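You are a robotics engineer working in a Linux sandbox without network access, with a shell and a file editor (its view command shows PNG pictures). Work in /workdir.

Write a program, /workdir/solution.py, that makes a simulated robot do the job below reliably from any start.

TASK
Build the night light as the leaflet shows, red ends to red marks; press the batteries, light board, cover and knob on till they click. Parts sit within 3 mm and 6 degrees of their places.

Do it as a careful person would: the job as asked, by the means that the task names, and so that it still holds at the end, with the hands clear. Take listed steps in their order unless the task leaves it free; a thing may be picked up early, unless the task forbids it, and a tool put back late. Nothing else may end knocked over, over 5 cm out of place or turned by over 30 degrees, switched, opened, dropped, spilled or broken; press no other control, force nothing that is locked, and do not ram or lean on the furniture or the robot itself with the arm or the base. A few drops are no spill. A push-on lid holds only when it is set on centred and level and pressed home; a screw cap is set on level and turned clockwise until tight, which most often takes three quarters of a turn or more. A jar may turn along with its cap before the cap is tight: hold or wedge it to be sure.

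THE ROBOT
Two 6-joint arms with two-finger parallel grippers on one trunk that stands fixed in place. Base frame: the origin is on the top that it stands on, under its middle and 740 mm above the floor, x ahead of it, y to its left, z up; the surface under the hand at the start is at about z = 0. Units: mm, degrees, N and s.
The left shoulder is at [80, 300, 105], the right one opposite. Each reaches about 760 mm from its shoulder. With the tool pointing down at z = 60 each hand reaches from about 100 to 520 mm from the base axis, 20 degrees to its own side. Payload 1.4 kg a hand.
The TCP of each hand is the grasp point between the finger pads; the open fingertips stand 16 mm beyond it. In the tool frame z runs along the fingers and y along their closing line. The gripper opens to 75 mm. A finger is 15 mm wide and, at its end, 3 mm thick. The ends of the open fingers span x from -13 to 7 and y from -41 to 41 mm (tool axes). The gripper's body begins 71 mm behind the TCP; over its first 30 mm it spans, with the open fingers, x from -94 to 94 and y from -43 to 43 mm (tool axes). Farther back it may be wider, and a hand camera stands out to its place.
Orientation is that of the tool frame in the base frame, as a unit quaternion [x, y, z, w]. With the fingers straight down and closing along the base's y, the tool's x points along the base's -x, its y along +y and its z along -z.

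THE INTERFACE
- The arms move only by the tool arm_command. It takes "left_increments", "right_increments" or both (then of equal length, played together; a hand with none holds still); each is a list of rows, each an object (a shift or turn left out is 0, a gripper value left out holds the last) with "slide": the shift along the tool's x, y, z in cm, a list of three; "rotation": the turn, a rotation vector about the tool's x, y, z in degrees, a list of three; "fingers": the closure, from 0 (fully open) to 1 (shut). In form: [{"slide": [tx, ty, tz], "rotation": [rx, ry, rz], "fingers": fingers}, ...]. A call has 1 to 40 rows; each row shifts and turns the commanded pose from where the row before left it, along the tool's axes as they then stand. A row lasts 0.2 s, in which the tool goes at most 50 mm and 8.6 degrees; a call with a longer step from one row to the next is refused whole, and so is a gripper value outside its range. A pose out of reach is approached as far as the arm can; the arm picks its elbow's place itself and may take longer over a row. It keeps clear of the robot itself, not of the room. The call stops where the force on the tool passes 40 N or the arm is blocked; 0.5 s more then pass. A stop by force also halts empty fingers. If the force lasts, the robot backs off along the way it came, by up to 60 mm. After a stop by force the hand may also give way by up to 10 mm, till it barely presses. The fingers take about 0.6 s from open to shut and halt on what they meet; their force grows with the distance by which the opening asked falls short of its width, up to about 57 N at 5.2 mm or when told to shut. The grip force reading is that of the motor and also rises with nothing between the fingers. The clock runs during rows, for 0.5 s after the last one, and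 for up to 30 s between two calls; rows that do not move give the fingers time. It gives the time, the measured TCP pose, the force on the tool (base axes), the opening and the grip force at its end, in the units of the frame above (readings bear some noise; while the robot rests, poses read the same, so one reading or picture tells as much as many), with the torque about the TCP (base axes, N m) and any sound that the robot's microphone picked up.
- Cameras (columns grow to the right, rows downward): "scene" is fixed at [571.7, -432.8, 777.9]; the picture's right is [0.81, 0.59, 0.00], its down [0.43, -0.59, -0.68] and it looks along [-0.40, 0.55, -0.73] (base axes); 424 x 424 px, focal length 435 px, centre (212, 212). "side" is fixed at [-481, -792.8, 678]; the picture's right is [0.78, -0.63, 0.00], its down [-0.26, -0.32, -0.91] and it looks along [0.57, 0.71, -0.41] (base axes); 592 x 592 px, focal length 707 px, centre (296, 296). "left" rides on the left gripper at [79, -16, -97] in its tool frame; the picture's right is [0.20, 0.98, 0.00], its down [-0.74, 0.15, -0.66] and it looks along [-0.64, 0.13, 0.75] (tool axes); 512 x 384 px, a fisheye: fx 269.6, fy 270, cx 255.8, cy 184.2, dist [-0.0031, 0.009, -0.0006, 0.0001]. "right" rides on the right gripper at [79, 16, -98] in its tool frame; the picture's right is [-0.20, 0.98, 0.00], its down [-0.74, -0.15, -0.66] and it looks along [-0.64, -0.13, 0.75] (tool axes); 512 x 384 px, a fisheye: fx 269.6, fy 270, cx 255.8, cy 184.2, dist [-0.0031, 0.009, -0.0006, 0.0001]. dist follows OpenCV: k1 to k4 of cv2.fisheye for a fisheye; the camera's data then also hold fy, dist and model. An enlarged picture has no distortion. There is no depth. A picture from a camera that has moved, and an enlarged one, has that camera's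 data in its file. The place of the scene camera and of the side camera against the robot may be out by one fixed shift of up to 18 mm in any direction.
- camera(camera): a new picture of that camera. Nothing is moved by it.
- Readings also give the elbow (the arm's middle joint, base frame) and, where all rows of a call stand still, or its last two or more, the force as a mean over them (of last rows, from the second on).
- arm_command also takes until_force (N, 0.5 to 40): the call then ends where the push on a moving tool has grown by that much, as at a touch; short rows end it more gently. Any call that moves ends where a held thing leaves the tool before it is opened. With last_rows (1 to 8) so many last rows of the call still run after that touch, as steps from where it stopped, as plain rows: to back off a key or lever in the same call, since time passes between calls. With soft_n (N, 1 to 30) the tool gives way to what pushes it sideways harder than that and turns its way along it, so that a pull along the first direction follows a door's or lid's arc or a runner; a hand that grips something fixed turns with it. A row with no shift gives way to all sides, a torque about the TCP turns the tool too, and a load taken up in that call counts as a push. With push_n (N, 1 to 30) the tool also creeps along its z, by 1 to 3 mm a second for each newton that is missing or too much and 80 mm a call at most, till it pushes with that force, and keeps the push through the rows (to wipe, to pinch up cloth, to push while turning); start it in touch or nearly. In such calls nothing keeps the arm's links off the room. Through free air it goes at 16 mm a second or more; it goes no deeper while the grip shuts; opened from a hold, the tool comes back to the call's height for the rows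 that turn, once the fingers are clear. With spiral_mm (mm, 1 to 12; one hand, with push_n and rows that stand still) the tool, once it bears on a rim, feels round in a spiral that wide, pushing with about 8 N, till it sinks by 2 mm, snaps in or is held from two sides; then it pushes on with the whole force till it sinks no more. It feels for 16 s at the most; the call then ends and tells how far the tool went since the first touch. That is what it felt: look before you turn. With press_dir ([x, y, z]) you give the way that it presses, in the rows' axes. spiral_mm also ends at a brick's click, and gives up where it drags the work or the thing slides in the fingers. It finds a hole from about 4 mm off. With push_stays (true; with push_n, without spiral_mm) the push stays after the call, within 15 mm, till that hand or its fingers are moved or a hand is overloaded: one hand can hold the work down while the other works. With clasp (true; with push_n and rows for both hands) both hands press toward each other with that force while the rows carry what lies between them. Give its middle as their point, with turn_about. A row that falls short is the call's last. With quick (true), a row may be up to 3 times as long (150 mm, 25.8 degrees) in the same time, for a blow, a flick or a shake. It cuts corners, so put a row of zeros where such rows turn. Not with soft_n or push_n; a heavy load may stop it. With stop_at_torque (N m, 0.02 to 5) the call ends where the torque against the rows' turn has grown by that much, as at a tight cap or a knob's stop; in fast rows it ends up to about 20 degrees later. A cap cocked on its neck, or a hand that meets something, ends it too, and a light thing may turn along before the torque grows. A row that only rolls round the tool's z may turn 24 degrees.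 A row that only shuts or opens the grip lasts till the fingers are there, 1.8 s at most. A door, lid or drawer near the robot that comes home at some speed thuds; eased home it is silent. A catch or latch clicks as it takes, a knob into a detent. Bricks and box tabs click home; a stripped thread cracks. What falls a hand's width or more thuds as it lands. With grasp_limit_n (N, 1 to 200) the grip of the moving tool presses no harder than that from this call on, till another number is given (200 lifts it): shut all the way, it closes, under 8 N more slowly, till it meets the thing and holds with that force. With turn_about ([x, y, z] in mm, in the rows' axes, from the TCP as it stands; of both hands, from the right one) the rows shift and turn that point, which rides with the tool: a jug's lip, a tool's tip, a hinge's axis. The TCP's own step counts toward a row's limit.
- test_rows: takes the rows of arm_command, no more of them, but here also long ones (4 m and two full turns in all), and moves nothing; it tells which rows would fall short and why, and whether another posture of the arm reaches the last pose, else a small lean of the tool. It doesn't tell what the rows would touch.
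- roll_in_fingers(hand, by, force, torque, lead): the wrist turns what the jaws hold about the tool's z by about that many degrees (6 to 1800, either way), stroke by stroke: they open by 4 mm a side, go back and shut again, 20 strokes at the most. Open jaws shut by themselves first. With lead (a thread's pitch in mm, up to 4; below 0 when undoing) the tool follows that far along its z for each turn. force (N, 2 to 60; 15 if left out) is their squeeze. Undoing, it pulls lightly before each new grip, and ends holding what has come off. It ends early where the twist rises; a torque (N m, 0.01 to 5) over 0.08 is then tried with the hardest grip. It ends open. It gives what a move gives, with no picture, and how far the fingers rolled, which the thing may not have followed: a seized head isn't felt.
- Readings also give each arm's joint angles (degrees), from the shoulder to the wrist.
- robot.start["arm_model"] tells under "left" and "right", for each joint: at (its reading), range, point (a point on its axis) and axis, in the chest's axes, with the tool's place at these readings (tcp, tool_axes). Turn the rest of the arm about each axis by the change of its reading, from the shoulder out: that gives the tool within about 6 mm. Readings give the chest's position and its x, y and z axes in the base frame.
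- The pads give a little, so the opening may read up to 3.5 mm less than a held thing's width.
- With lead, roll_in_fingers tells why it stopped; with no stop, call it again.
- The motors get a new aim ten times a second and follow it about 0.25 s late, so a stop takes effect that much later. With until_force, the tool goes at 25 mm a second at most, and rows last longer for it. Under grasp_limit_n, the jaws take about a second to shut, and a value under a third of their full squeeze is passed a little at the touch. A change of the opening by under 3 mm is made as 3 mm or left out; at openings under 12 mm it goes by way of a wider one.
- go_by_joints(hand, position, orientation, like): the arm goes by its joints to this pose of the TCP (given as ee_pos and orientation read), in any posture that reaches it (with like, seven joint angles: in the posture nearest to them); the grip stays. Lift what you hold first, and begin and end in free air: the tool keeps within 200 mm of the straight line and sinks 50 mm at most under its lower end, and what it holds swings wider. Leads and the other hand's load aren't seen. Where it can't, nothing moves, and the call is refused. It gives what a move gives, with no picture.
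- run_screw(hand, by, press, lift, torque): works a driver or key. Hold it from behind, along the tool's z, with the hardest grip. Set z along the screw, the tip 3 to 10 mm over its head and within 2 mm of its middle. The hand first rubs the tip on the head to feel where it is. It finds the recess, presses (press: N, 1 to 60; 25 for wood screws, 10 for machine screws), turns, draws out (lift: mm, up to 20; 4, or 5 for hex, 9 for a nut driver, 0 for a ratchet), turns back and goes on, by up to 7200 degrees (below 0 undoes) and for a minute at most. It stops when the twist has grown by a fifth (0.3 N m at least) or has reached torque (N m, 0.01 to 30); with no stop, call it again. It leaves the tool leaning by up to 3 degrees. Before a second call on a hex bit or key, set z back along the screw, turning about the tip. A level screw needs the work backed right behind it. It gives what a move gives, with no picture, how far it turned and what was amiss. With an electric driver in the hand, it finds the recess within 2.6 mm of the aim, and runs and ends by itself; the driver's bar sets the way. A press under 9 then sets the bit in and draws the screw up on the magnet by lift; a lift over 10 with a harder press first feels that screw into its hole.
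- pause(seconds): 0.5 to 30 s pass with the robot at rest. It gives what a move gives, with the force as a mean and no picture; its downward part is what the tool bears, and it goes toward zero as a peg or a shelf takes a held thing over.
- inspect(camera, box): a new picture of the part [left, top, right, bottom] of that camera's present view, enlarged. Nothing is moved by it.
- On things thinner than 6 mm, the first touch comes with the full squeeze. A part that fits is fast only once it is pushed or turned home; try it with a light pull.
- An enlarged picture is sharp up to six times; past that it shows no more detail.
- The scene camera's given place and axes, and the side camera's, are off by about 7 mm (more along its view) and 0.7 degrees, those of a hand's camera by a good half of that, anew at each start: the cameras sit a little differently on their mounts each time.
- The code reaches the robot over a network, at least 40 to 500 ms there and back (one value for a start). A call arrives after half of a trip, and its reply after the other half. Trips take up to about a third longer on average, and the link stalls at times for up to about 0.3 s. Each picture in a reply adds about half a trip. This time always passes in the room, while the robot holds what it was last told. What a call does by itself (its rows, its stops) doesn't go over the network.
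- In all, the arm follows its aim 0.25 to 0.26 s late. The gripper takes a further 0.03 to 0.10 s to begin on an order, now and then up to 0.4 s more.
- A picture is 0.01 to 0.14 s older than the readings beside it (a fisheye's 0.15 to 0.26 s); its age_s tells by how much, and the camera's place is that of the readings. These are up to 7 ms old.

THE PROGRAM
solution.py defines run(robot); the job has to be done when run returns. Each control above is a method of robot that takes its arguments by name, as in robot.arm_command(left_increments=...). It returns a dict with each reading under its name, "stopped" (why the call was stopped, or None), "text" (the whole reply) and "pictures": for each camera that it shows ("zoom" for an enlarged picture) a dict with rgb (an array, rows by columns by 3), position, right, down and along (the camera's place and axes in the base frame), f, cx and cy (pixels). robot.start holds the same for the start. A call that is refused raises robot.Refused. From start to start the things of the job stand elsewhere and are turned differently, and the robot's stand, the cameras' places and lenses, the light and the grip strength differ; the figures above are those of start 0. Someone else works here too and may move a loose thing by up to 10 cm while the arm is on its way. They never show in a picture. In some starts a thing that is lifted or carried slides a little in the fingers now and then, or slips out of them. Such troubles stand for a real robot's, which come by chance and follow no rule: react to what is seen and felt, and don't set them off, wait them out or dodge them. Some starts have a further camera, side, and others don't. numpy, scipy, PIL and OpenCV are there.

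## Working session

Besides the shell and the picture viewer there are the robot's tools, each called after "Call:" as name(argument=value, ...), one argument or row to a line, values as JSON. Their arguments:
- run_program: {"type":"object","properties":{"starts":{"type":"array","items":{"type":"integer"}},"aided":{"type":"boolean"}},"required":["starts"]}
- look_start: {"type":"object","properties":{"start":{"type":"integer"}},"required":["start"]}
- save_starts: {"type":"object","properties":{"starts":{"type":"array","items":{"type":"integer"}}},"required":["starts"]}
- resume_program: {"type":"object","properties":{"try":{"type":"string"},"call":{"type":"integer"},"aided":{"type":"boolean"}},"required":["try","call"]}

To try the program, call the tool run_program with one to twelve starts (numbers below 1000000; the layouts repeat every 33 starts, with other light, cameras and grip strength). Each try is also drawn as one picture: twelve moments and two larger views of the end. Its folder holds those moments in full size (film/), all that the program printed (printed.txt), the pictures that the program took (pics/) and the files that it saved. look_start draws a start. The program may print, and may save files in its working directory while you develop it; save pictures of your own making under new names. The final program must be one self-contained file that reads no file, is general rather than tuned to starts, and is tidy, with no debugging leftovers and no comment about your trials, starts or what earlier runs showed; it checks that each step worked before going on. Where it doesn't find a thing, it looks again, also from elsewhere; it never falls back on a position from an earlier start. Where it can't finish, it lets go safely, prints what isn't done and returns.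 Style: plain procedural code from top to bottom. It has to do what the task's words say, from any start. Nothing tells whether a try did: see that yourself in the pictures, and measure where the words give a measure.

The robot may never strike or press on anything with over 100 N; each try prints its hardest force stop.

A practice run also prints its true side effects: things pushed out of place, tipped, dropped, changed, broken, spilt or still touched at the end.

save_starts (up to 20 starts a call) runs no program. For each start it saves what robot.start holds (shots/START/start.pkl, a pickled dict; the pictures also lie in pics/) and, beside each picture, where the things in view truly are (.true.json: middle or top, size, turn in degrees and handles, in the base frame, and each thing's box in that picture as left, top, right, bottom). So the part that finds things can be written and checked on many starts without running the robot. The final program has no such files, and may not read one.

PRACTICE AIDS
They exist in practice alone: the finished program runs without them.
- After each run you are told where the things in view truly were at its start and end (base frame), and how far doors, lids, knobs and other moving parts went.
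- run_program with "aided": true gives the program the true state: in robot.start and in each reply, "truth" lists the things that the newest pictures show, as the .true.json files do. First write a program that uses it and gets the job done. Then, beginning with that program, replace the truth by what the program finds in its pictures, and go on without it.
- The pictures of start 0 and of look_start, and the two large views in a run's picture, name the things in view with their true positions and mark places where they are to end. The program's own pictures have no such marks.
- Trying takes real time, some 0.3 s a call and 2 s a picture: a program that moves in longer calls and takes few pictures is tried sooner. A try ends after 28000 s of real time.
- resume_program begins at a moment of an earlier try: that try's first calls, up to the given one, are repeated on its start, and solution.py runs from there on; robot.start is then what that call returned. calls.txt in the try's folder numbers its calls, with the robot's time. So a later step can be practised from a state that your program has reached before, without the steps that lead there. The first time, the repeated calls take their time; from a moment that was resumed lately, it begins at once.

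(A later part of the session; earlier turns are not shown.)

Call:
run_program(
  starts=[0,1,3,4,6,7,8,10],
  aided=true,
)

```text
start 0: the program ran to its end; ended at 773 s after 350 calls; force stops 0; side effects: none; picture: runs/017_start0/film.png
truly, at the start (base frame, mm): lamp base middle [151.0, 56.0, 27.0], turned -4.0 degrees; wave panel middle [187.0, -81.0, 31.0], turned -106.0 degrees; hill panel middle [231.0, -93.0, 43.0], turned -106.0 degrees; mountain panel middle [275.0, -106.0, 56.0], turned -106.0 degrees; sun panel middle [318.0, -118.0, 70.0], turned -106.0 degrees; battery middle [368.0, 323.0, 7.0], turned -68.0 degrees; battery middle [228.0, 531.0, 7.0], turned -123.0 degrees; light board middle [171.0, 288.0, 8.0], turned 144.0 degrees; slotted cover middle [390.0, 78.0, 22.0], turned -78.0 degrees; dimmer knob middle [297.0, 187.0, 9.0], turned -89.0 degrees; battery rest middle [260.0, 430.0, 7.0], turned 0.0 degrees; panel rack middle [253.0, -99.0, 10.0], turned -106.0 degrees; leaflet middle [591.0, 16.0, 133.0], turned -87.0 degrees
truly, at the end (base frame, mm): lamp base middle [151.0, 56.0, 27.0], turned -4.0 degrees; wave panel middle [394.0, 86.0, 60.0], turned 103.0 degrees; hill panel middle [406.0, 86.0, 67.0], turned -77.0 degrees; mountain panel middle [416.0, 88.0, 80.0], turned 103.0 degrees; sun panel middle [427.0, 91.0, 94.0], turned -77.0 degrees; battery middle [368.0, 323.0, 7.0], turned -68.0 degrees; battery middle [228.0, 531.0, 7.0], turned -123.0 degrees; light board middle [171.0, 288.0, 8.0], turned 144.0 degrees; slotted cover middle [393.0, 83.0, 22.0], turned -77.0 degrees; dimmer knob middle [297.0, 187.0, 9.0], turned -89.0 degrees; battery rest middle [260.0, 430.0, 7.0],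 turned 0.0 degrees; panel rack middle [253.0, -99.0, 10.0], turned -105.0 degrees
Trying again: test drop
fitted wave
Trying again: test drop
fitted hill
Trying again: test drop
fitted mountain
Trying again: test drop
fitted sun
calls 350 cpu 85

start 1: the program ran to its end; ended at 573 s after 282 calls; force stops 0; side effects: none; picture: runs/017_start1/film.png
truly, at the start (base frame, mm): lamp base middle [245.0, 211.0, 27.0], turned -122.0 degrees; wave panel middle [112.0, 23.0, 31.0], turned -110.0 degrees; hill panel middle [156.0, 7.0, 43.0], turned -110.0 degrees; mountain panel middle [199.0, -9.0, 56.0], turned -110.0 degrees; sun panel middle [241.0, -24.0, 70.0], turned -110.0 degrees; battery middle [53.0, 536.0, 7.0], turned 50.0 degrees; battery middle [380.0, 751.0, 7.0], turned 101.0 degrees; light board middle [222.0, 375.0, 8.0], turned 76.0 degrees; slotted cover middle [439.0, 253.0, 22.0], turned 89.0 degrees; dimmer knob middle [306.0, 489.0, 9.0], turned 115.0 degrees; leaflet middle [613.0, 278.0, 133.0], turned -92.0 degrees; battery rest middle [260.0, 630.0, 7.0], turned 0.0 degrees; panel rack middle [177.0, -1.0, 10.0], turned -110.0 degrees
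truly, at the end (base frame, mm): lamp base middle [245.0, 211.0, 27.0], turned -122.0 degrees; wave panel middle [434.0, 259.0, 55.0], turned 90.0 degrees; hill panel middle [423.0, 259.0, 67.0], turned 90.0 degrees; mountain panel middle [412.0, 259.0, 80.0], turned -90.0 degrees; sun panel middle [401.0, 259.0, 94.0], turned -90.0 degrees; battery middle [53.0, 536.0, 7.0], turned 50.0 degrees; battery middle [380.0, 751.0, 7.0], turned 101.0 degrees; light board middle [222.0, 375.0, 8.0], turned 76.0 degrees; slotted cover middle [437.0, 259.0, 22.0], turned 90.0 degrees; dimmer knob middle [306.0, 489.0, 9.0], turned 115.0 degrees; battery rest middle [260.0, 630.0, 7.0], turned 0.0 degrees; leaflet middle [613.0, 278.0, 133.0], turned -92.0 degrees
Trying again: test drop
fitted wave
Trying again: test drop
fitted hill
Trying again: test drop
fitted mountain
Trying again: test drop
fitted sun
calls 282 cpu 60

start 3: the program ran to its end; ended at 568 s after 280 calls; force stops 0; side effects: none; picture: runs/017_start3/film.png
truly, at the start (base frame, mm): lamp base middle [412.0, 189.0, 27.0], turned 9.0 degrees; wave panel middle [287.0, 61.0, 31.0], turned -162.0 degrees; hill panel middle [301.0, 17.0, 43.0], turned -162.0 degrees; mountain panel middle [315.0, -27.0, 56.0], turned -162.0 degrees; sun panel middle [329.0, -69.0, 70.0], turned -162.0 degrees; battery middle [601.0, 183.0, 7.0], turned 143.0 degrees; battery middle [550.0, 279.0, 7.0], turned 135.0 degrees; light board middle [634.0, 335.0, 8.0], turned 26.0 degrees; slotted cover middle [357.0, 453.0, 22.0], turned -120.0 degrees; dimmer knob middle [499.0, 428.0, 9.0], turned 28.0 degrees; battery rest middle [629.0, 474.0, 7.0], turned -45.0 degrees; panel rack middle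 [308.0, -5.0, 10.0], turned -162.0 degrees; leaflet middle [535.0, -118.0, 133.0], turned -145.0 degrees
truly, at the end (base frame, mm): lamp base middle [412.0, 189.0, 27.0], turned 9.0 degrees; wave panel middle [356.0, 446.0, 55.0], turned -120.0 degrees; hill panel middle [365.0, 440.0, 67.0], turned 60.0 degrees; mountain panel middle [375.0, 435.0, 80.0], turned -120.0 degrees; sun panel middle [384.0, 429.0, 94.0], turned -120.0 degrees; battery middle [601.0, 183.0, 7.0], turned 143.0 degrees; battery middle [550.0, 279.0, 7.0], turned 135.0 degrees; light board middle [634.0, 335.0, 8.0], turned 26.0 degrees; slotted cover middle [353.0, 447.0, 22.0], turned -120.0 degrees; dimmer knob middle [499.0, 428.0, 9.0], turned 28.0 degrees; leaflet middle [535.0, -118.0, 133.0], turned -145.0 degrees; panel rack middle [308.0, -4.0, 10.0], turned -162.0 degrees
Trying again: test drop
Trying again: the wave is not where it was
fitted wave
Trying again: test drop
fitted hill
Trying again: test drop
fitted mountain
Trying again: test drop
fitted sun
calls 280 cpu 77

start 4: the program ran to its end; ended at 139 s after 69 calls; force stops 0; side effects: none; picture: runs/017_start4/film.png
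truly, at the start (base frame, mm): lamp base middle [196.0, 72.0, 27.0], turned 158.0 degrees; wave panel middle [184.0, -224.0, 31.0], turned -64.0 degrees; hill panel middle [225.0, -203.0, 43.0], turned -64.0 degrees; mountain panel middle [267.0, -183.0, 56.0], turned -64.0 degrees; sun panel middle [307.0, -163.0, 70.0], turned -64.0 degrees; battery middle [502.0, 328.0, 7.0], turned 163.0 degrees; battery middle [404.0, 334.0, 7.0], turned 54.0 degrees; light board middle [379.0, 565.0, 8.0], turned 49.0 degrees; slotted cover middle [275.0, 244.0, 22.0], turned -175.0 degrees; dimmer knob middle [334.0, -6.0, 9.0], turned 108.0 degrees; panel rack middle [246.0, -193.0, 10.0], turned -64.0 degrees; battery rest middle [260.0, 430.0, 7.0], turned 0.0 degrees; leaflet middle [573.0, 43.0, 133.0], turned -96.0 degrees
truly, at the end (base frame, mm): lamp base middle [196.0, 72.0, 27.0], turned 158.0 degrees; wave panel middle [147.0, -233.0, 5.0], turned -65.0 degrees; hill panel middle [225.0, -203.0, 43.0], turned -64.0 degrees; mountain panel middle [266.0, -183.0, 56.0], turned -64.0 degrees; sun panel middle [306.0, -163.0, 70.0], turned -64.0 degrees; battery middle [502.0, 328.0, 7.0], turned 163.0 degrees; battery middle [404.0, 334.0, 7.0], turned 54.0 degrees; light board middle [379.0, 565.0, 8.0], turned 49.0 degrees; slotted cover middle [275.0, 244.0, 22.0], turned -175.0 degrees; dimmer knob middle [334.0, -6.0, 9.0], turned 108.0 degrees; battery rest middle [260.0, 430.0, 7.0], turned 0.0 degrees; panel rack middle [246.0, -193.0, 10.0], turned -64.0 degrees
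Trying again: test drop
Stopped: no hand can take the wave
calls 69 cpu 33

start 6: the program ran to its end; ended at 164 s after 73 calls; force stops 0; side effects: none; picture: runs/017_start6/film.png
truly, at the start (base frame, mm): lamp base middle [299.0, 93.0, 27.0], turned 176.0 degrees; wave panel middle [257.0, -182.0, 31.0], turned -91.0 degrees; hill panel middle [303.0, -183.0, 43.0], turned -91.0 degrees; mountain panel middle [349.0, -184.0, 56.0], turned -91.0 degrees; sun panel middle [393.0, -185.0, 70.0], turned -91.0 degrees; battery middle [543.0, 371.0, 7.0], turned 109.0 degrees; battery middle [172.0, 102.0, 7.0], turned 138.0 degrees; light board middle [113.0, 22.0, 8.0], turned 46.0 degrees; slotted cover middle [301.0, 255.0, 22.0], turned 170.0 degrees; dimmer knob middle [424.0, 328.0, 9.0], turned 139.0 degrees; panel rack middle [326.0, -184.0, 10.0], turned -91.0 degrees; battery rest middle [260.0, 430.0, 7.0], turned 0.0 degrees; leaflet middle [612.0, 103.0, 133.0], turned -88.0 degrees
truly, at the end (base frame, mm): lamp base middle [299.0, 93.0, 27.0], turned 176.0 degrees; wave panel middle [210.0, -106.0, 2.0], turned -114.0 degrees; hill panel middle [303.0, -183.0, 43.0], turned -91.0 degrees; mountain panel middle [349.0, -184.0, 56.0], turned -91.0 degrees; sun panel middle [393.0, -185.0, 70.0], turned -91.0 degrees; battery middle [543.0, 371.0, 7.0], turned 109.0 degrees; battery middle [172.0, 102.0, 7.0], turned 138.0 degrees; light board middle [113.0, 22.0, 8.0], turned 46.0 degrees; slotted cover middle [301.0, 255.0, 22.0], turned 170.0 degrees; dimmer knob middle [424.0, 328.0, 9.0], turned 139.0 degrees; battery rest middle [260.0, 430.0, 7.0], turned 0.0 degrees; panel rack middle [326.0, -184.0,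 10.0], turned -91.0 degrees
Trying again: test drop
Stopped: no hand can take the wave
calls 73 cpu 36

start 7: the program ran to its end; ended at 492 s after 207 calls; force stops 0; side effects: none; picture: runs/017_start7/film.png
truly, at the start (base frame, mm): lamp base middle [277.0, 158.0, 27.0], turned 91.0 degrees; wave panel middle [257.0, -100.0, 31.0], turned -73.0 degrees; hill panel middle [301.0, -87.0, 43.0], turned -73.0 degrees; mountain panel middle [345.0, -73.0, 56.0], turned -73.0 degrees; sun panel middle [388.0, -61.0, 70.0], turned -73.0 degrees; battery middle [367.0, 505.0, 7.0], turned 147.0 degrees; battery middle [166.0, 608.0, 7.0], turned -7.0 degrees; light board middle [433.0, 541.0, 8.0], turned 102.0 degrees; slotted cover middle [199.0, 392.0, 22.0], turned -101.0 degrees; dimmer knob middle [401.0, 341.0, 9.0], turned 17.0 degrees; battery rest middle [260.0, 530.0, 7.0], turned 0.0 degrees; panel rack middle [323.0, -80.0, 10.0], turned -73.0 degrees
truly, at the end (base frame, mm): lamp base middle [277.0, 158.0, 27.0], turned 91.0 degrees; wave panel middle [201.0, 389.0, 55.0], turned 79.0 degrees; hill panel middle [301.0, -83.0, 43.0], turned 105.0 degrees; mountain panel middle [345.0, -72.0, 56.0], turned -75.0 degrees; sun panel middle [387.0, -60.0, 70.0], turned -75.0 degrees; battery middle [367.0, 505.0, 7.0], turned 147.0 degrees; battery middle [166.0, 608.0, 7.0], turned -7.0 degrees; light board middle [433.0, 541.0, 8.0], turned 102.0 degrees; slotted cover middle [199.0, 389.0, 22.0], turned -101.0 degrees; dimmer knob middle [401.0, 341.0, 9.0], turned 17.0 degrees; battery rest middle [260.0, 530.0, 7.0], turned 0.0 degrees; panel rack middle [323.0, -78.0, 10.0], turned -75.0 degrees; leaflet middle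 [612.0, 238.0, 133.0], turned -95.0 degrees
Trying again: test drop
fitted wave
Trying again: test drop
Trying again: the right hand found no way
Trying again: the right hand found no way
Trying again: the right hand found no way
Trying again: the right hand found no way
Trying again: the right hand found no way
Trying again: the right hand found no way
Trying again: the right hand found no way
Trying again: the right hand found no way
Trying again: the right hand found no way
Trying again: the right hand found no way
Trying again: the right hand found no way
Trying again: the right hand found no way
Trying again: the right hand found no way
Trying again: the right hand found no way
Trying again: the right hand found no way
Trying again: the right hand found no way
Trying again: the right hand found no way
Trying again: the right hand found no way
Trying again: the right hand found no way
Trying again: the right hand found no way
Stopped: the hill could not be fitted
calls 207 cpu 48

start 8: the program ran to its end; ended at 136 s after 80 calls; force stops 0; side effects: none; picture: runs/017_start8/film.png
truly, at the start (base frame, mm): lamp base middle [352.0, -79.0, 27.0], turned 48.0 degrees; wave panel middle [404.0, -356.0, 31.0], turned -10.0 degrees; hill panel middle [413.0, -310.0, 43.0], turned -10.0 degrees; mountain panel middle [421.0, -265.0, 56.0], turned -10.0 degrees; sun panel middle [429.0, -221.0, 70.0], turned -10.0 degrees; battery middle [153.0, 191.0, 7.0], turned -69.0 degrees; battery middle [122.0, 138.0, 7.0], turned 15.0 degrees; light board middle [247.0, -242.0, 8.0], turned -96.0 degrees; slotted cover middle [206.0, 22.0, 22.0], turned 104.0 degrees; dimmer knob middle [67.0, -73.0, 9.0], turned 59.0 degrees; panel rack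 middle [417.0, -288.0, 10.0], turned -10.0 degrees; leaflet middle [526.0, 135.0, 133.0], turned -35.0 degrees; battery rest middle [21.0, 134.0, 7.0], turned 45.0 degrees
truly, at the end (base frame, mm): lamp base middle [352.0, -79.0, 27.0], turned 48.0 degrees; wave panel middle [414.0, -330.0, 24.0], turned -10.0 degrees; hill panel middle [413.0, -308.0, 43.0], turned -10.0 degrees; mountain panel middle [421.0, -265.0, 56.0], turned -10.0 degrees; sun panel middle [429.0, -222.0, 70.0], turned -10.0 degrees; battery middle [153.0, 191.0, 7.0], turned -69.0 degrees; battery middle [122.0, 138.0, 7.0], turned 15.0 degrees; light board middle [247.0, -242.0, 8.0], turned -96.0 degrees; slotted cover middle [206.0, 22.0, 22.0], turned 104.0 degrees; dimmer knob middle [67.0, -73.0, 9.0], turned 59.0 degrees; panel rack middle [417.0, -287.0, 10.0], turned -10.0 degrees; battery rest middle [21.0, 134.0, 7.0], turned 45.0 degrees; leaflet middle [526.0, 135.0, 133.0], turned -35.0 degrees
Trying again: test drop
Stopped: no hand can take the wave
calls 80 cpu 40

start 10: the program ran to its end; ended at 898 s after 386 calls; force stops 0; side effects: none; picture: runs/017_start10/film.png
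truly, at the start (base frame, mm): lamp base middle [297.0, 207.0, 27.0], turned -13.0 degrees; wave panel middle [119.0, -11.0, 31.0], turned -62.0 degrees; hill panel middle [160.0, 10.0, 43.0], turned -62.0 degrees; mountain panel middle [201.0, 32.0, 56.0], turned -62.0 degrees; sun panel middle [240.0, 52.0, 70.0], turned -62.0 degrees; battery middle [82.0, 624.0, 7.0], turned 62.0 degrees; battery middle [222.0, 428.0, 7.0], turned -67.0 degrees; light board middle [350.0, 414.0, 8.0], turned -136.0 degrees; slotted cover middle [453.0, 664.0, 22.0], turned 78.0 degrees; dimmer knob middle [446.0, 296.0, 9.0], turned -8.0 degrees; leaflet middle [615.0, 242.0, 133.0], turned -85.0 degrees; panel rack middle [180.0, 21.0, 10.0], turned -62.0 degrees; battery rest middle [260.0, 630.0, 7.0], turned 0.0 degrees
truly, at the end (base frame, mm): lamp base middle [297.0, 208.0, 27.0], turned -13.0 degrees; wave panel middle [450.0, 654.0, 55.0], turned 79.0 degrees; hill panel middle [439.0, 657.0, 67.0], turned 79.0 degrees; mountain panel middle [428.0, 659.0, 80.0], turned -102.0 degrees; sun panel middle [418.0, 661.0, 94.0], turned 78.0 degrees; battery middle [82.0, 624.0, 7.0], turned 62.0 degrees; battery middle [222.0, 428.0, 7.0], turned -67.0 degrees; light board middle [350.0, 414.0, 8.0], turned -136.0 degrees; slotted cover middle [452.0, 654.0, 22.0], turned 79.0 degrees; dimmer knob middle [446.0, 296.0, 9.0], turned -8.0 degrees; battery rest middle [260.0, 630.0, 7.0], turned 0.0 degrees; panel rack middle [181.0, 20.0, 10.0], turned -64.0 degrees
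Trying again: test drop
fitted wave
Trying again: test drop
Trying again: the hill slipped out of the fingers
fitted hill
Trying again: test drop
fitted mountain
Trying again: the fingers missed the sun
Trying again: test drop
fitted sun
calls 386 cpu 109
```

```bash
cd /workdir; for s in 0 1 3 10 7; do echo "--- $s"; grep -E "=====|DROPPED|SETBACK|found|closed|try |TROUBLE|UNSEEN" runs/017_start$s/said.txt | awk '/=====/{f=1} f' | sed -E 's/ moved.*//; s/ odd -?[0-9]+//; s/ \[[-0-9. ]*\]$//' | cut -c1-90 | uniq -f2 | head -48 | paste - - - | cut -c1-270; done
```

```text
--- 0
[65 147s] ===== wave left score 140 True out [0. 0. 1.] pitch 0	[73 168s] closed wave 3.4	[77 174s] DROPPED wave
[77 174s] SETBACK test drop	[89 208s]   #26 found 0.71 True wave share 0.99 n 104	[91 213s] ===== wave left score -177 False out [ 0.  0. -1.] pitch 0
[103 242s] closed wave 3.4	[106 257s] ===== handover wave right score 130 True out	[115 275s] closed wave 3.1
[132 309s] try wave cover (0, 0) 5	[140 323s] ===== hill left score 130 True out [0. 0. 1.] pitch 10	[150 348s] closed hill 3.1
[155 356s] DROPPED hill	[155 356s] SETBACK test drop	[161 371s]   #46 found 0.71 False hill share 0.36 n 43
[164 377s]   #47 found 0.75 True hill share 0.99 n 106	[166 382s] ===== hill left score 130 True out [0. 0. 1.] pitch 10	[174 401s] closed hill 3.1
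[184 420s] try hill cover (0, 0) 5	[204 453s] ===== mountain left score 123 True out [0. 0. 1.] pitch 20	[209 464s] closed mountain 3.1
[213 470s] DROPPED mountain	[213 470s] SETBACK test drop	[226 492s]   #60 found 0.90 True mountain share 0.96 n 126
[228 497s] ===== mountain right score -202 False out [ 0. -1.  0.] pitch 20	[232 507s] closed mountain 58.8	[235 520s] ===== handover mountain left score 138 True out
[244 541s] closed mountain 3.4	[261 572s] try mountain cover (0, 0) 5	[281 605s] ===== sun left score 125 True out [0. 0. 1.] pitch 30
[288 619s] closed sun 3.4	[292 626s] DROPPED sun	[292 626s] SETBACK test drop
[295 628s]   #79 found 0.64 False sun share 0.46 n 63	[298 635s]   #80 found 0.39 False sun share 0.41 n 20	[307 654s]   #81 found 0.67 False sun share 0.31 n 40
[310 658s]   #82 found 0.71 True sun share 0.86 n 119	[312 663s] ===== sun right score -177 False out [ 0.  0. -1.] pitch 0	[319 680s] closed sun 3.4
[322 696s] ===== handover sun left score 101 True out	[330 726s] closed sun 3.4	[341 752s] try sun cover (0, 0) 5
--- 1
[56 92s] ===== wave left score 140 True out [0. 0. 1.] pitch 0	[63 113s] closed wave 3.1	[65 116s] DROPPED wave
[65 116s] SETBACK test drop	[69 127s]   #22 found 0.49 False wave share 0.26 n 38	[73 136s]   #23 found 0.60 True wave share 0.95 n 92
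[75 140s] ===== wave left score 136 True out [0. 0. 1.] pitch 0	[79 150s] closed wave 3.1	[91 172s] try wave cover (0, 0) 5
[99 186s] ===== hill left score 136 True out [0. 0. 1.] pitch 0	[106 203s] closed hill 3.1	[110 208s] DROPPED hill
[110 208s] SETBACK test drop	[115 217s]   #33 found 0.55 False hill share 0.65 n 59	[127 257s]   #34 found 0.53 True hill share 0.88 n 104
[129 261s] ===== hill left score 136 True out [0. 0. 1.] pitch 0	[139 286s] closed hill 3.1	[150 308s] try hill cover (0, 0) 5
[158 322s] ===== mountain left score 109 True out [0. 0. 1.] pitch 0	[166 341s] closed mountain 3.1	[170 347s] DROPPED mountain
[170 347s] SETBACK test drop	[173 349s]   #46 found 0.74 False mountain share 0.49 n 49	[176 354s]   #47 found 0.90 True mountain share 0.99 n 175
[178 358s] ===== mountain right score -201 False out [ 0. -1.  0.] pitch 10	[186 377s] closed mountain 58.8	[189 390s] ===== handover mountain left score 130 True out
[199 405s] closed mountain 3.1	[214 433s] try mountain cover (0, 0) 5	[222 445s] ===== sun left score 104 True out [0. 0. 1.] pitch 15
[230 465s] closed sun 3.1	[234 469s] DROPPED sun	[234 469s] SETBACK test drop
[238 479s]   #63 found 0.49 False sun share 0.61 n 33	[242 490s]   #64 found 0.31 False sun share 0.24 n 29	[246 500s]   #65 found 0.68 True sun share 0.99 n 99
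[248 508s] ===== sun left score 104 True out [0. 0. 1.] pitch 15	[257 531s] closed sun 3.1	[271 550s] try sun cover (0, 0) 5
[279 563s]   #74 UNSEEN sun share 0.53 n 62		
--- 3
[44 75s] ===== wave left score 140 True out [0. 0. 1.] pitch 5	[49 91s] closed wave 3.2	[53 97s] DROPPED wave
[53 97s] SETBACK test drop	[56 101s]   #19 found 0.84 True wave share 0.92 n 131	[58 105s] ===== wave right score -194 False out [ 0. -1.  0.] pitch 0
[70 130s] closed wave 58.8	[73 143s] ===== handover wave left score 144 True out	[76 148s]   #26 UNSEEN wave share 0.50 n 60
[77 152s] SETBACK the wave is not where it was	[78 160s] ===== handover wave left score 144 True out	[86 176s] closed wave 3.2
[102 215s] try wave cover (0, 0) 5	[110 228s] ===== hill left score 130 True out [0. 0. 1.] pitch 10	[114 238s] closed hill 3.1
[118 245s] DROPPED hill	[118 245s] SETBACK test drop	[121 248s]   #38 found 0.89 True hill share 0.98 n 148
[123 255s] ===== hill left score -212 False out [ 0. -1.  0.] pitch 20	[129 264s] closed hill 58.8	[132 276s] ===== handover hill right score -162 False out
[141 290s] closed hill 3.2	[147 307s] ===== handover hill left score 133 True out	[156 327s] closed hill 3.1
[172 354s] try hill cover (0, 0) 5	[180 368s] ===== mountain left score 114 True out [0. 0. 1.] pitch 30	[184 378s] closed mountain 3.1
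[186 381s] DROPPED mountain	[186 381s] SETBACK test drop	[193 399s]   #57 found 0.85 True mountain share 0.99 n 137
[195 406s] ===== mountain left score 114 True out [0. 0. 1.] pitch 30	[204 420s] closed mountain 3.1	[214 437s] try mountain cover (0, 0) 5
[222 451s] ===== sun left score 95 True out [0. 0. 1.] pitch 50	[229 466s] closed sun 3.2	[233 471s] DROPPED sun
[233 471s] SETBACK test drop	[237 480s]   #69 found 0.66 True sun share 0.96 n 101	[239 488s] ===== sun left score 88 True out [0. 0. 1.] pitch 50
[245 506s] closed sun 3.2	[255 524s] try sun cover (0, 0) 5	[275 555s]   #81 UNSEEN sun share 0.40 n 58
[277 560s]   #82 UNSEEN sun share 0.49 n 52		
--- 10
[71 170s] ===== wave left score 110 True out [0. 0. 1.] pitch 25	[80 192s] closed wave 3.1	[84 199s] DROPPED wave
[84 199s] SETBACK test drop	[93 225s]   #24 found 0.53 True wave share 0.98 n 106	[95 232s] ===== wave left score 104 True out [0. 0. 1.] pitch 30
[100 243s] closed wave 3.1	[116 280s] try wave cover (0, 0) 5	[124 295s] ===== hill left score 119 True out [0. 0. 1.] pitch 25
[132 314s] closed hill 3.0	[136 321s] DROPPED hill	[136 321s] SETBACK test drop
[139 325s]   #37 found 0.80 True hill share 0.99 n 80	[141 330s] ===== hill right score -206 False out [-1.  0.  0.] pitch 30	[151 357s] closed hill 3.1
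[154 373s] SETBACK the hill slipped out of the fingers	[157 376s]   #43 found 0.90 True hill share 0.96 n 128	[159 380s] ===== hill right score -214 False out [ 0. -1.  0.] pitch 10
[168 399s] closed hill 58.8	[171 409s] ===== handover hill left score 119 True out	[180 432s] closed hill 3.1
[196 468s] try hill cover (0, 0) 5	[214 497s] ===== mountain left score 119 True out [0. 0. 1.] pitch 25	[222 516s] closed mountain 3.0
[226 522s] DROPPED mountain	[226 522s] SETBACK test drop	[230 532s]   #62 found 0.84 True mountain share 0.89 n 147
[232 536s] ===== mountain left score -191 False out [ 0. -1.  0.] pitch 0	[240 556s] closed mountain 58.6	[243 568s] ===== handover mountain right score -162 False out
[250 584s] closed mountain 3.1	[256 601s] ===== handover mountain left score 125 True out	[265 620s] closed mountain 3.1
[283 660s] try mountain cover (0, 0) 5	[291 675s] ===== sun left score 120 True out [0. 0. 1.] pitch 35	[299 696s] closed sun 18.1
[301 701s] SETBACK the fingers missed the sun	[304 704s]   #84 found 0.52 False sun share 0.35 n 46	[307 708s]   #85 found 0.61 False sun share 0.30 n 46
[310 713s]   #86 found 0.55 False sun share 0.35 n 41	[314 726s]   #87 found 0.32 False sun share 0.24 n 23	[317 729s]   #88 found 0.52 False sun share 0.31 n 43
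[324 747s]   #89 found 0.53 False sun share 0.39 n 60	[327 753s]   #90 found 0.68 True sun share 0.97 n 116	[329 762s] ===== sun left score 120 True out [0. 0. 1.] pitch 35
[334 775s] closed sun 3.1	[338 781s] DROPPED sun	[338 781s] SETBACK test drop
--- 7
[41 88s] ===== wave left score 140 True out [0. 0. 1.] pitch 5	[49 109s] closed wave 3.4	[51 112s] DROPPED wave
[51 112s] SETBACK test drop	[55 123s]   #19 found 0.78 True wave share 0.96 n 85	[57 128s] ===== wave left score 135 True out [0. 0. 1.] pitch 5
[67 153s] closed wave 3.1	[77 177s] try wave cover (0, 0) 5	[85 192s] ===== hill left score 130 True out [0. 0. 1.] pitch 10
[93 212s] closed hill 3.1	[97 220s] DROPPED hill	[97 220s] SETBACK test drop
[100 222s]   #33 found 0.87 True hill share 0.99 n 113	[102 227s] ===== hill left score -205 False out [ 0. -1.  0.] pitch 0	[109 244s] closed hill 58.8
[112 259s] ===== handover hill right score 74 True out	[121 286s] closed hill 3.1	[131 312s] SETBACK the right hand found no way
[188 446s] TROUBLE the hill could not be fitted	[199 471s] try hill rack (0, 0) 5	
```

```bash
cd /workdir && awk '/DROPPED wave/{f=1} /===== hill/{f=0} f' runs/017_start0/said.txt | cut -c1-190 | tail -32
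```

```text
[77 174s] SETBACK test drop
[80 184s]   panel wave [(0.09, array([  68., -180.,   18.]), array([-0.7,  0.7,  0.2])), (0.05, array([  11., -172.,   26.]), array([-0.1,  0.3,  0.9])), (0.08, array([  61., -187.,   20.]),
[85 197s]   panel wave [(0.05, array([130., -74.,  80.]), array([ 0.8, -0.6,  0.1])), (0.05, array([  68., -182.,   36.]), array([-0.6,  0.7,  0.3])), (0.05, array([  98., -153.,   77.]), ar
[88 208s]   panel wave [(0.23, array([ 124., -164.,  120.]), array([-0.7,  0.7,  0.2])), (0.22, array([  34., -165.,   10.]), array([-0.4,  0.7,  0.7])), (0.17, array([  58., -199.,   73.]),
[89 208s]   #26 found 0.71 True wave share 0.99 n 104 odd 1 moved [-26.3  11.3  46.3   2.4 -16.3   4.1]
[91 213s]   #27 observe wave share 1.00 n 107 odd 3 moved [ 1.2  2.  -1.8  0.6  1.1 -0.8]
[91 213s] ===== wave left score -177 False out [ 0.  0. -1.] pitch 0
[94 225s]   #28 observe wave share 0.99 n 78 odd 1 moved [-1.7 -6.9 -2.9 -0.2 -0.1  1.2]
[96 231s]   #29 observe wave share 0.88 n 99 odd 7 moved [-0.   0.4  1.2 -1.2  0.9  0.3]
[98 233s]   #30 observe wave share 0.86 n 107 odd 8 moved [-0.8 -1.  -0.2 -0.5  0.7  0. ]
[102 240s]     unsettled [-2.2  0.3 -2.8 -0.1 -0.2 -0. ]
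[103 242s] closed wave 3.4 [-1.2 -0.  -0.5 -0.  -0.   0.1]
[105 244s]   #31 held wave share 0.90 n 61 odd -1 moved [ 0.1 -0.  -1.9 -0.1  0.1 -0.1]
[106 257s] ===== handover wave right score 130 True out [0. 0. 1.]
[107 257s]   #32 held wave share 0.49 n 36 odd -1 moved [ 0.2 -0.1 -0.5 -0.  -0.1 -0.1]
[107 257s]   #33 held wave share 0.47 n 31 odd -1 moved [-1.3  0.4  1.4 -0.  -4.   0.4]
[109 263s]   #34 observe wave share 0.90 n 99 odd 1 moved [ 2.4 -0.4 10.9 -0.1 -1.1 -0.4]
[111 269s]   #35 observe wave share 0.84 n 108 odd 1 moved [-2.1 -2.1  1.4 -0.4  0.1  0.6]
[113 271s]   #36 observe wave share 0.82 n 94 odd 12 moved [ 1.5  0.6  1.4 -0.  -0.4  0.3]
[115 275s] closed wave 3.1 [-0.3  0.6 -0.5  0.  -0.1 -0.1]
[120 288s]   #37 held wave share 0.97 n 87 odd -1 moved [-0.2 -0.3 -0.9 -0.4 -0.3  0. ]
[122 296s]   #38 observe cover share 1.00 n 223 odd 6 moved [ 1.5  1.6  3.8 -0.4  1.1 -0.3]
[124 298s]   #39 observe cover share 0.96 n 210 odd 2 moved [ 0.5 -0.1 -0.5 -0.2  0.2 -0. ]
[125 298s]   #40 held wave share 0.99 n 73 odd -1 moved [-1.4 -0.2 -1.1 -0.3  0.9  0. ]
[127 301s]   #41 observe cover share 0.97 n 192 odd 1 moved [ 0.2  0.7  0.3  0.1  0.2 -0.1]
[132 309s]     unsettled [ 1.1 -0.5 -0.5  0.2 -0.1  0.3]
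[132 309s] try wave cover (0, 0) 5
[133 311s] down wave [  -5.2   -1.    10.4   -9.2   -0.2 -179.6] [2.9 2.1 0.9]
[134 314s] down wave [   5.4    1.5   11.2   -9.6    0.4 -179.6] [2.6 3.  0.4]
[135 316s] down wave [   4.6    0.3    9.9   -3.7    1.1 -179.9] [-0.8 -0.4  0.1]
[136 318s] down wave [   0.3   -0.5    0.6   -0.4    0.4 -179.7] [-1.6 -1.8 -0.2]
[140 323s]   #42 observe wave share 0.99 n 98 odd 3 moved [-1.2  0.3 -1.4  0.  -0.1  0.3]
```

```bash
cd /workdir; wc -l lib/*; ls runs | tail -5
```

```text
  139 lib/10_geometry.py
  174 lib/20_models.py
  255 lib/30_vision.py
   75 lib/35_leaflet.py
  135 lib/40_belief.py
  149 lib/50_room.py
  133 lib/55_motion.py
  159 lib/57_looking.py
  253 lib/58_search.py
  158 lib/60_grips.py
  312 lib/70_handling.py
   49 lib/90_run.py
 1991 total
017_start3
017_start4
017_start6
017_start7
017_start8
```

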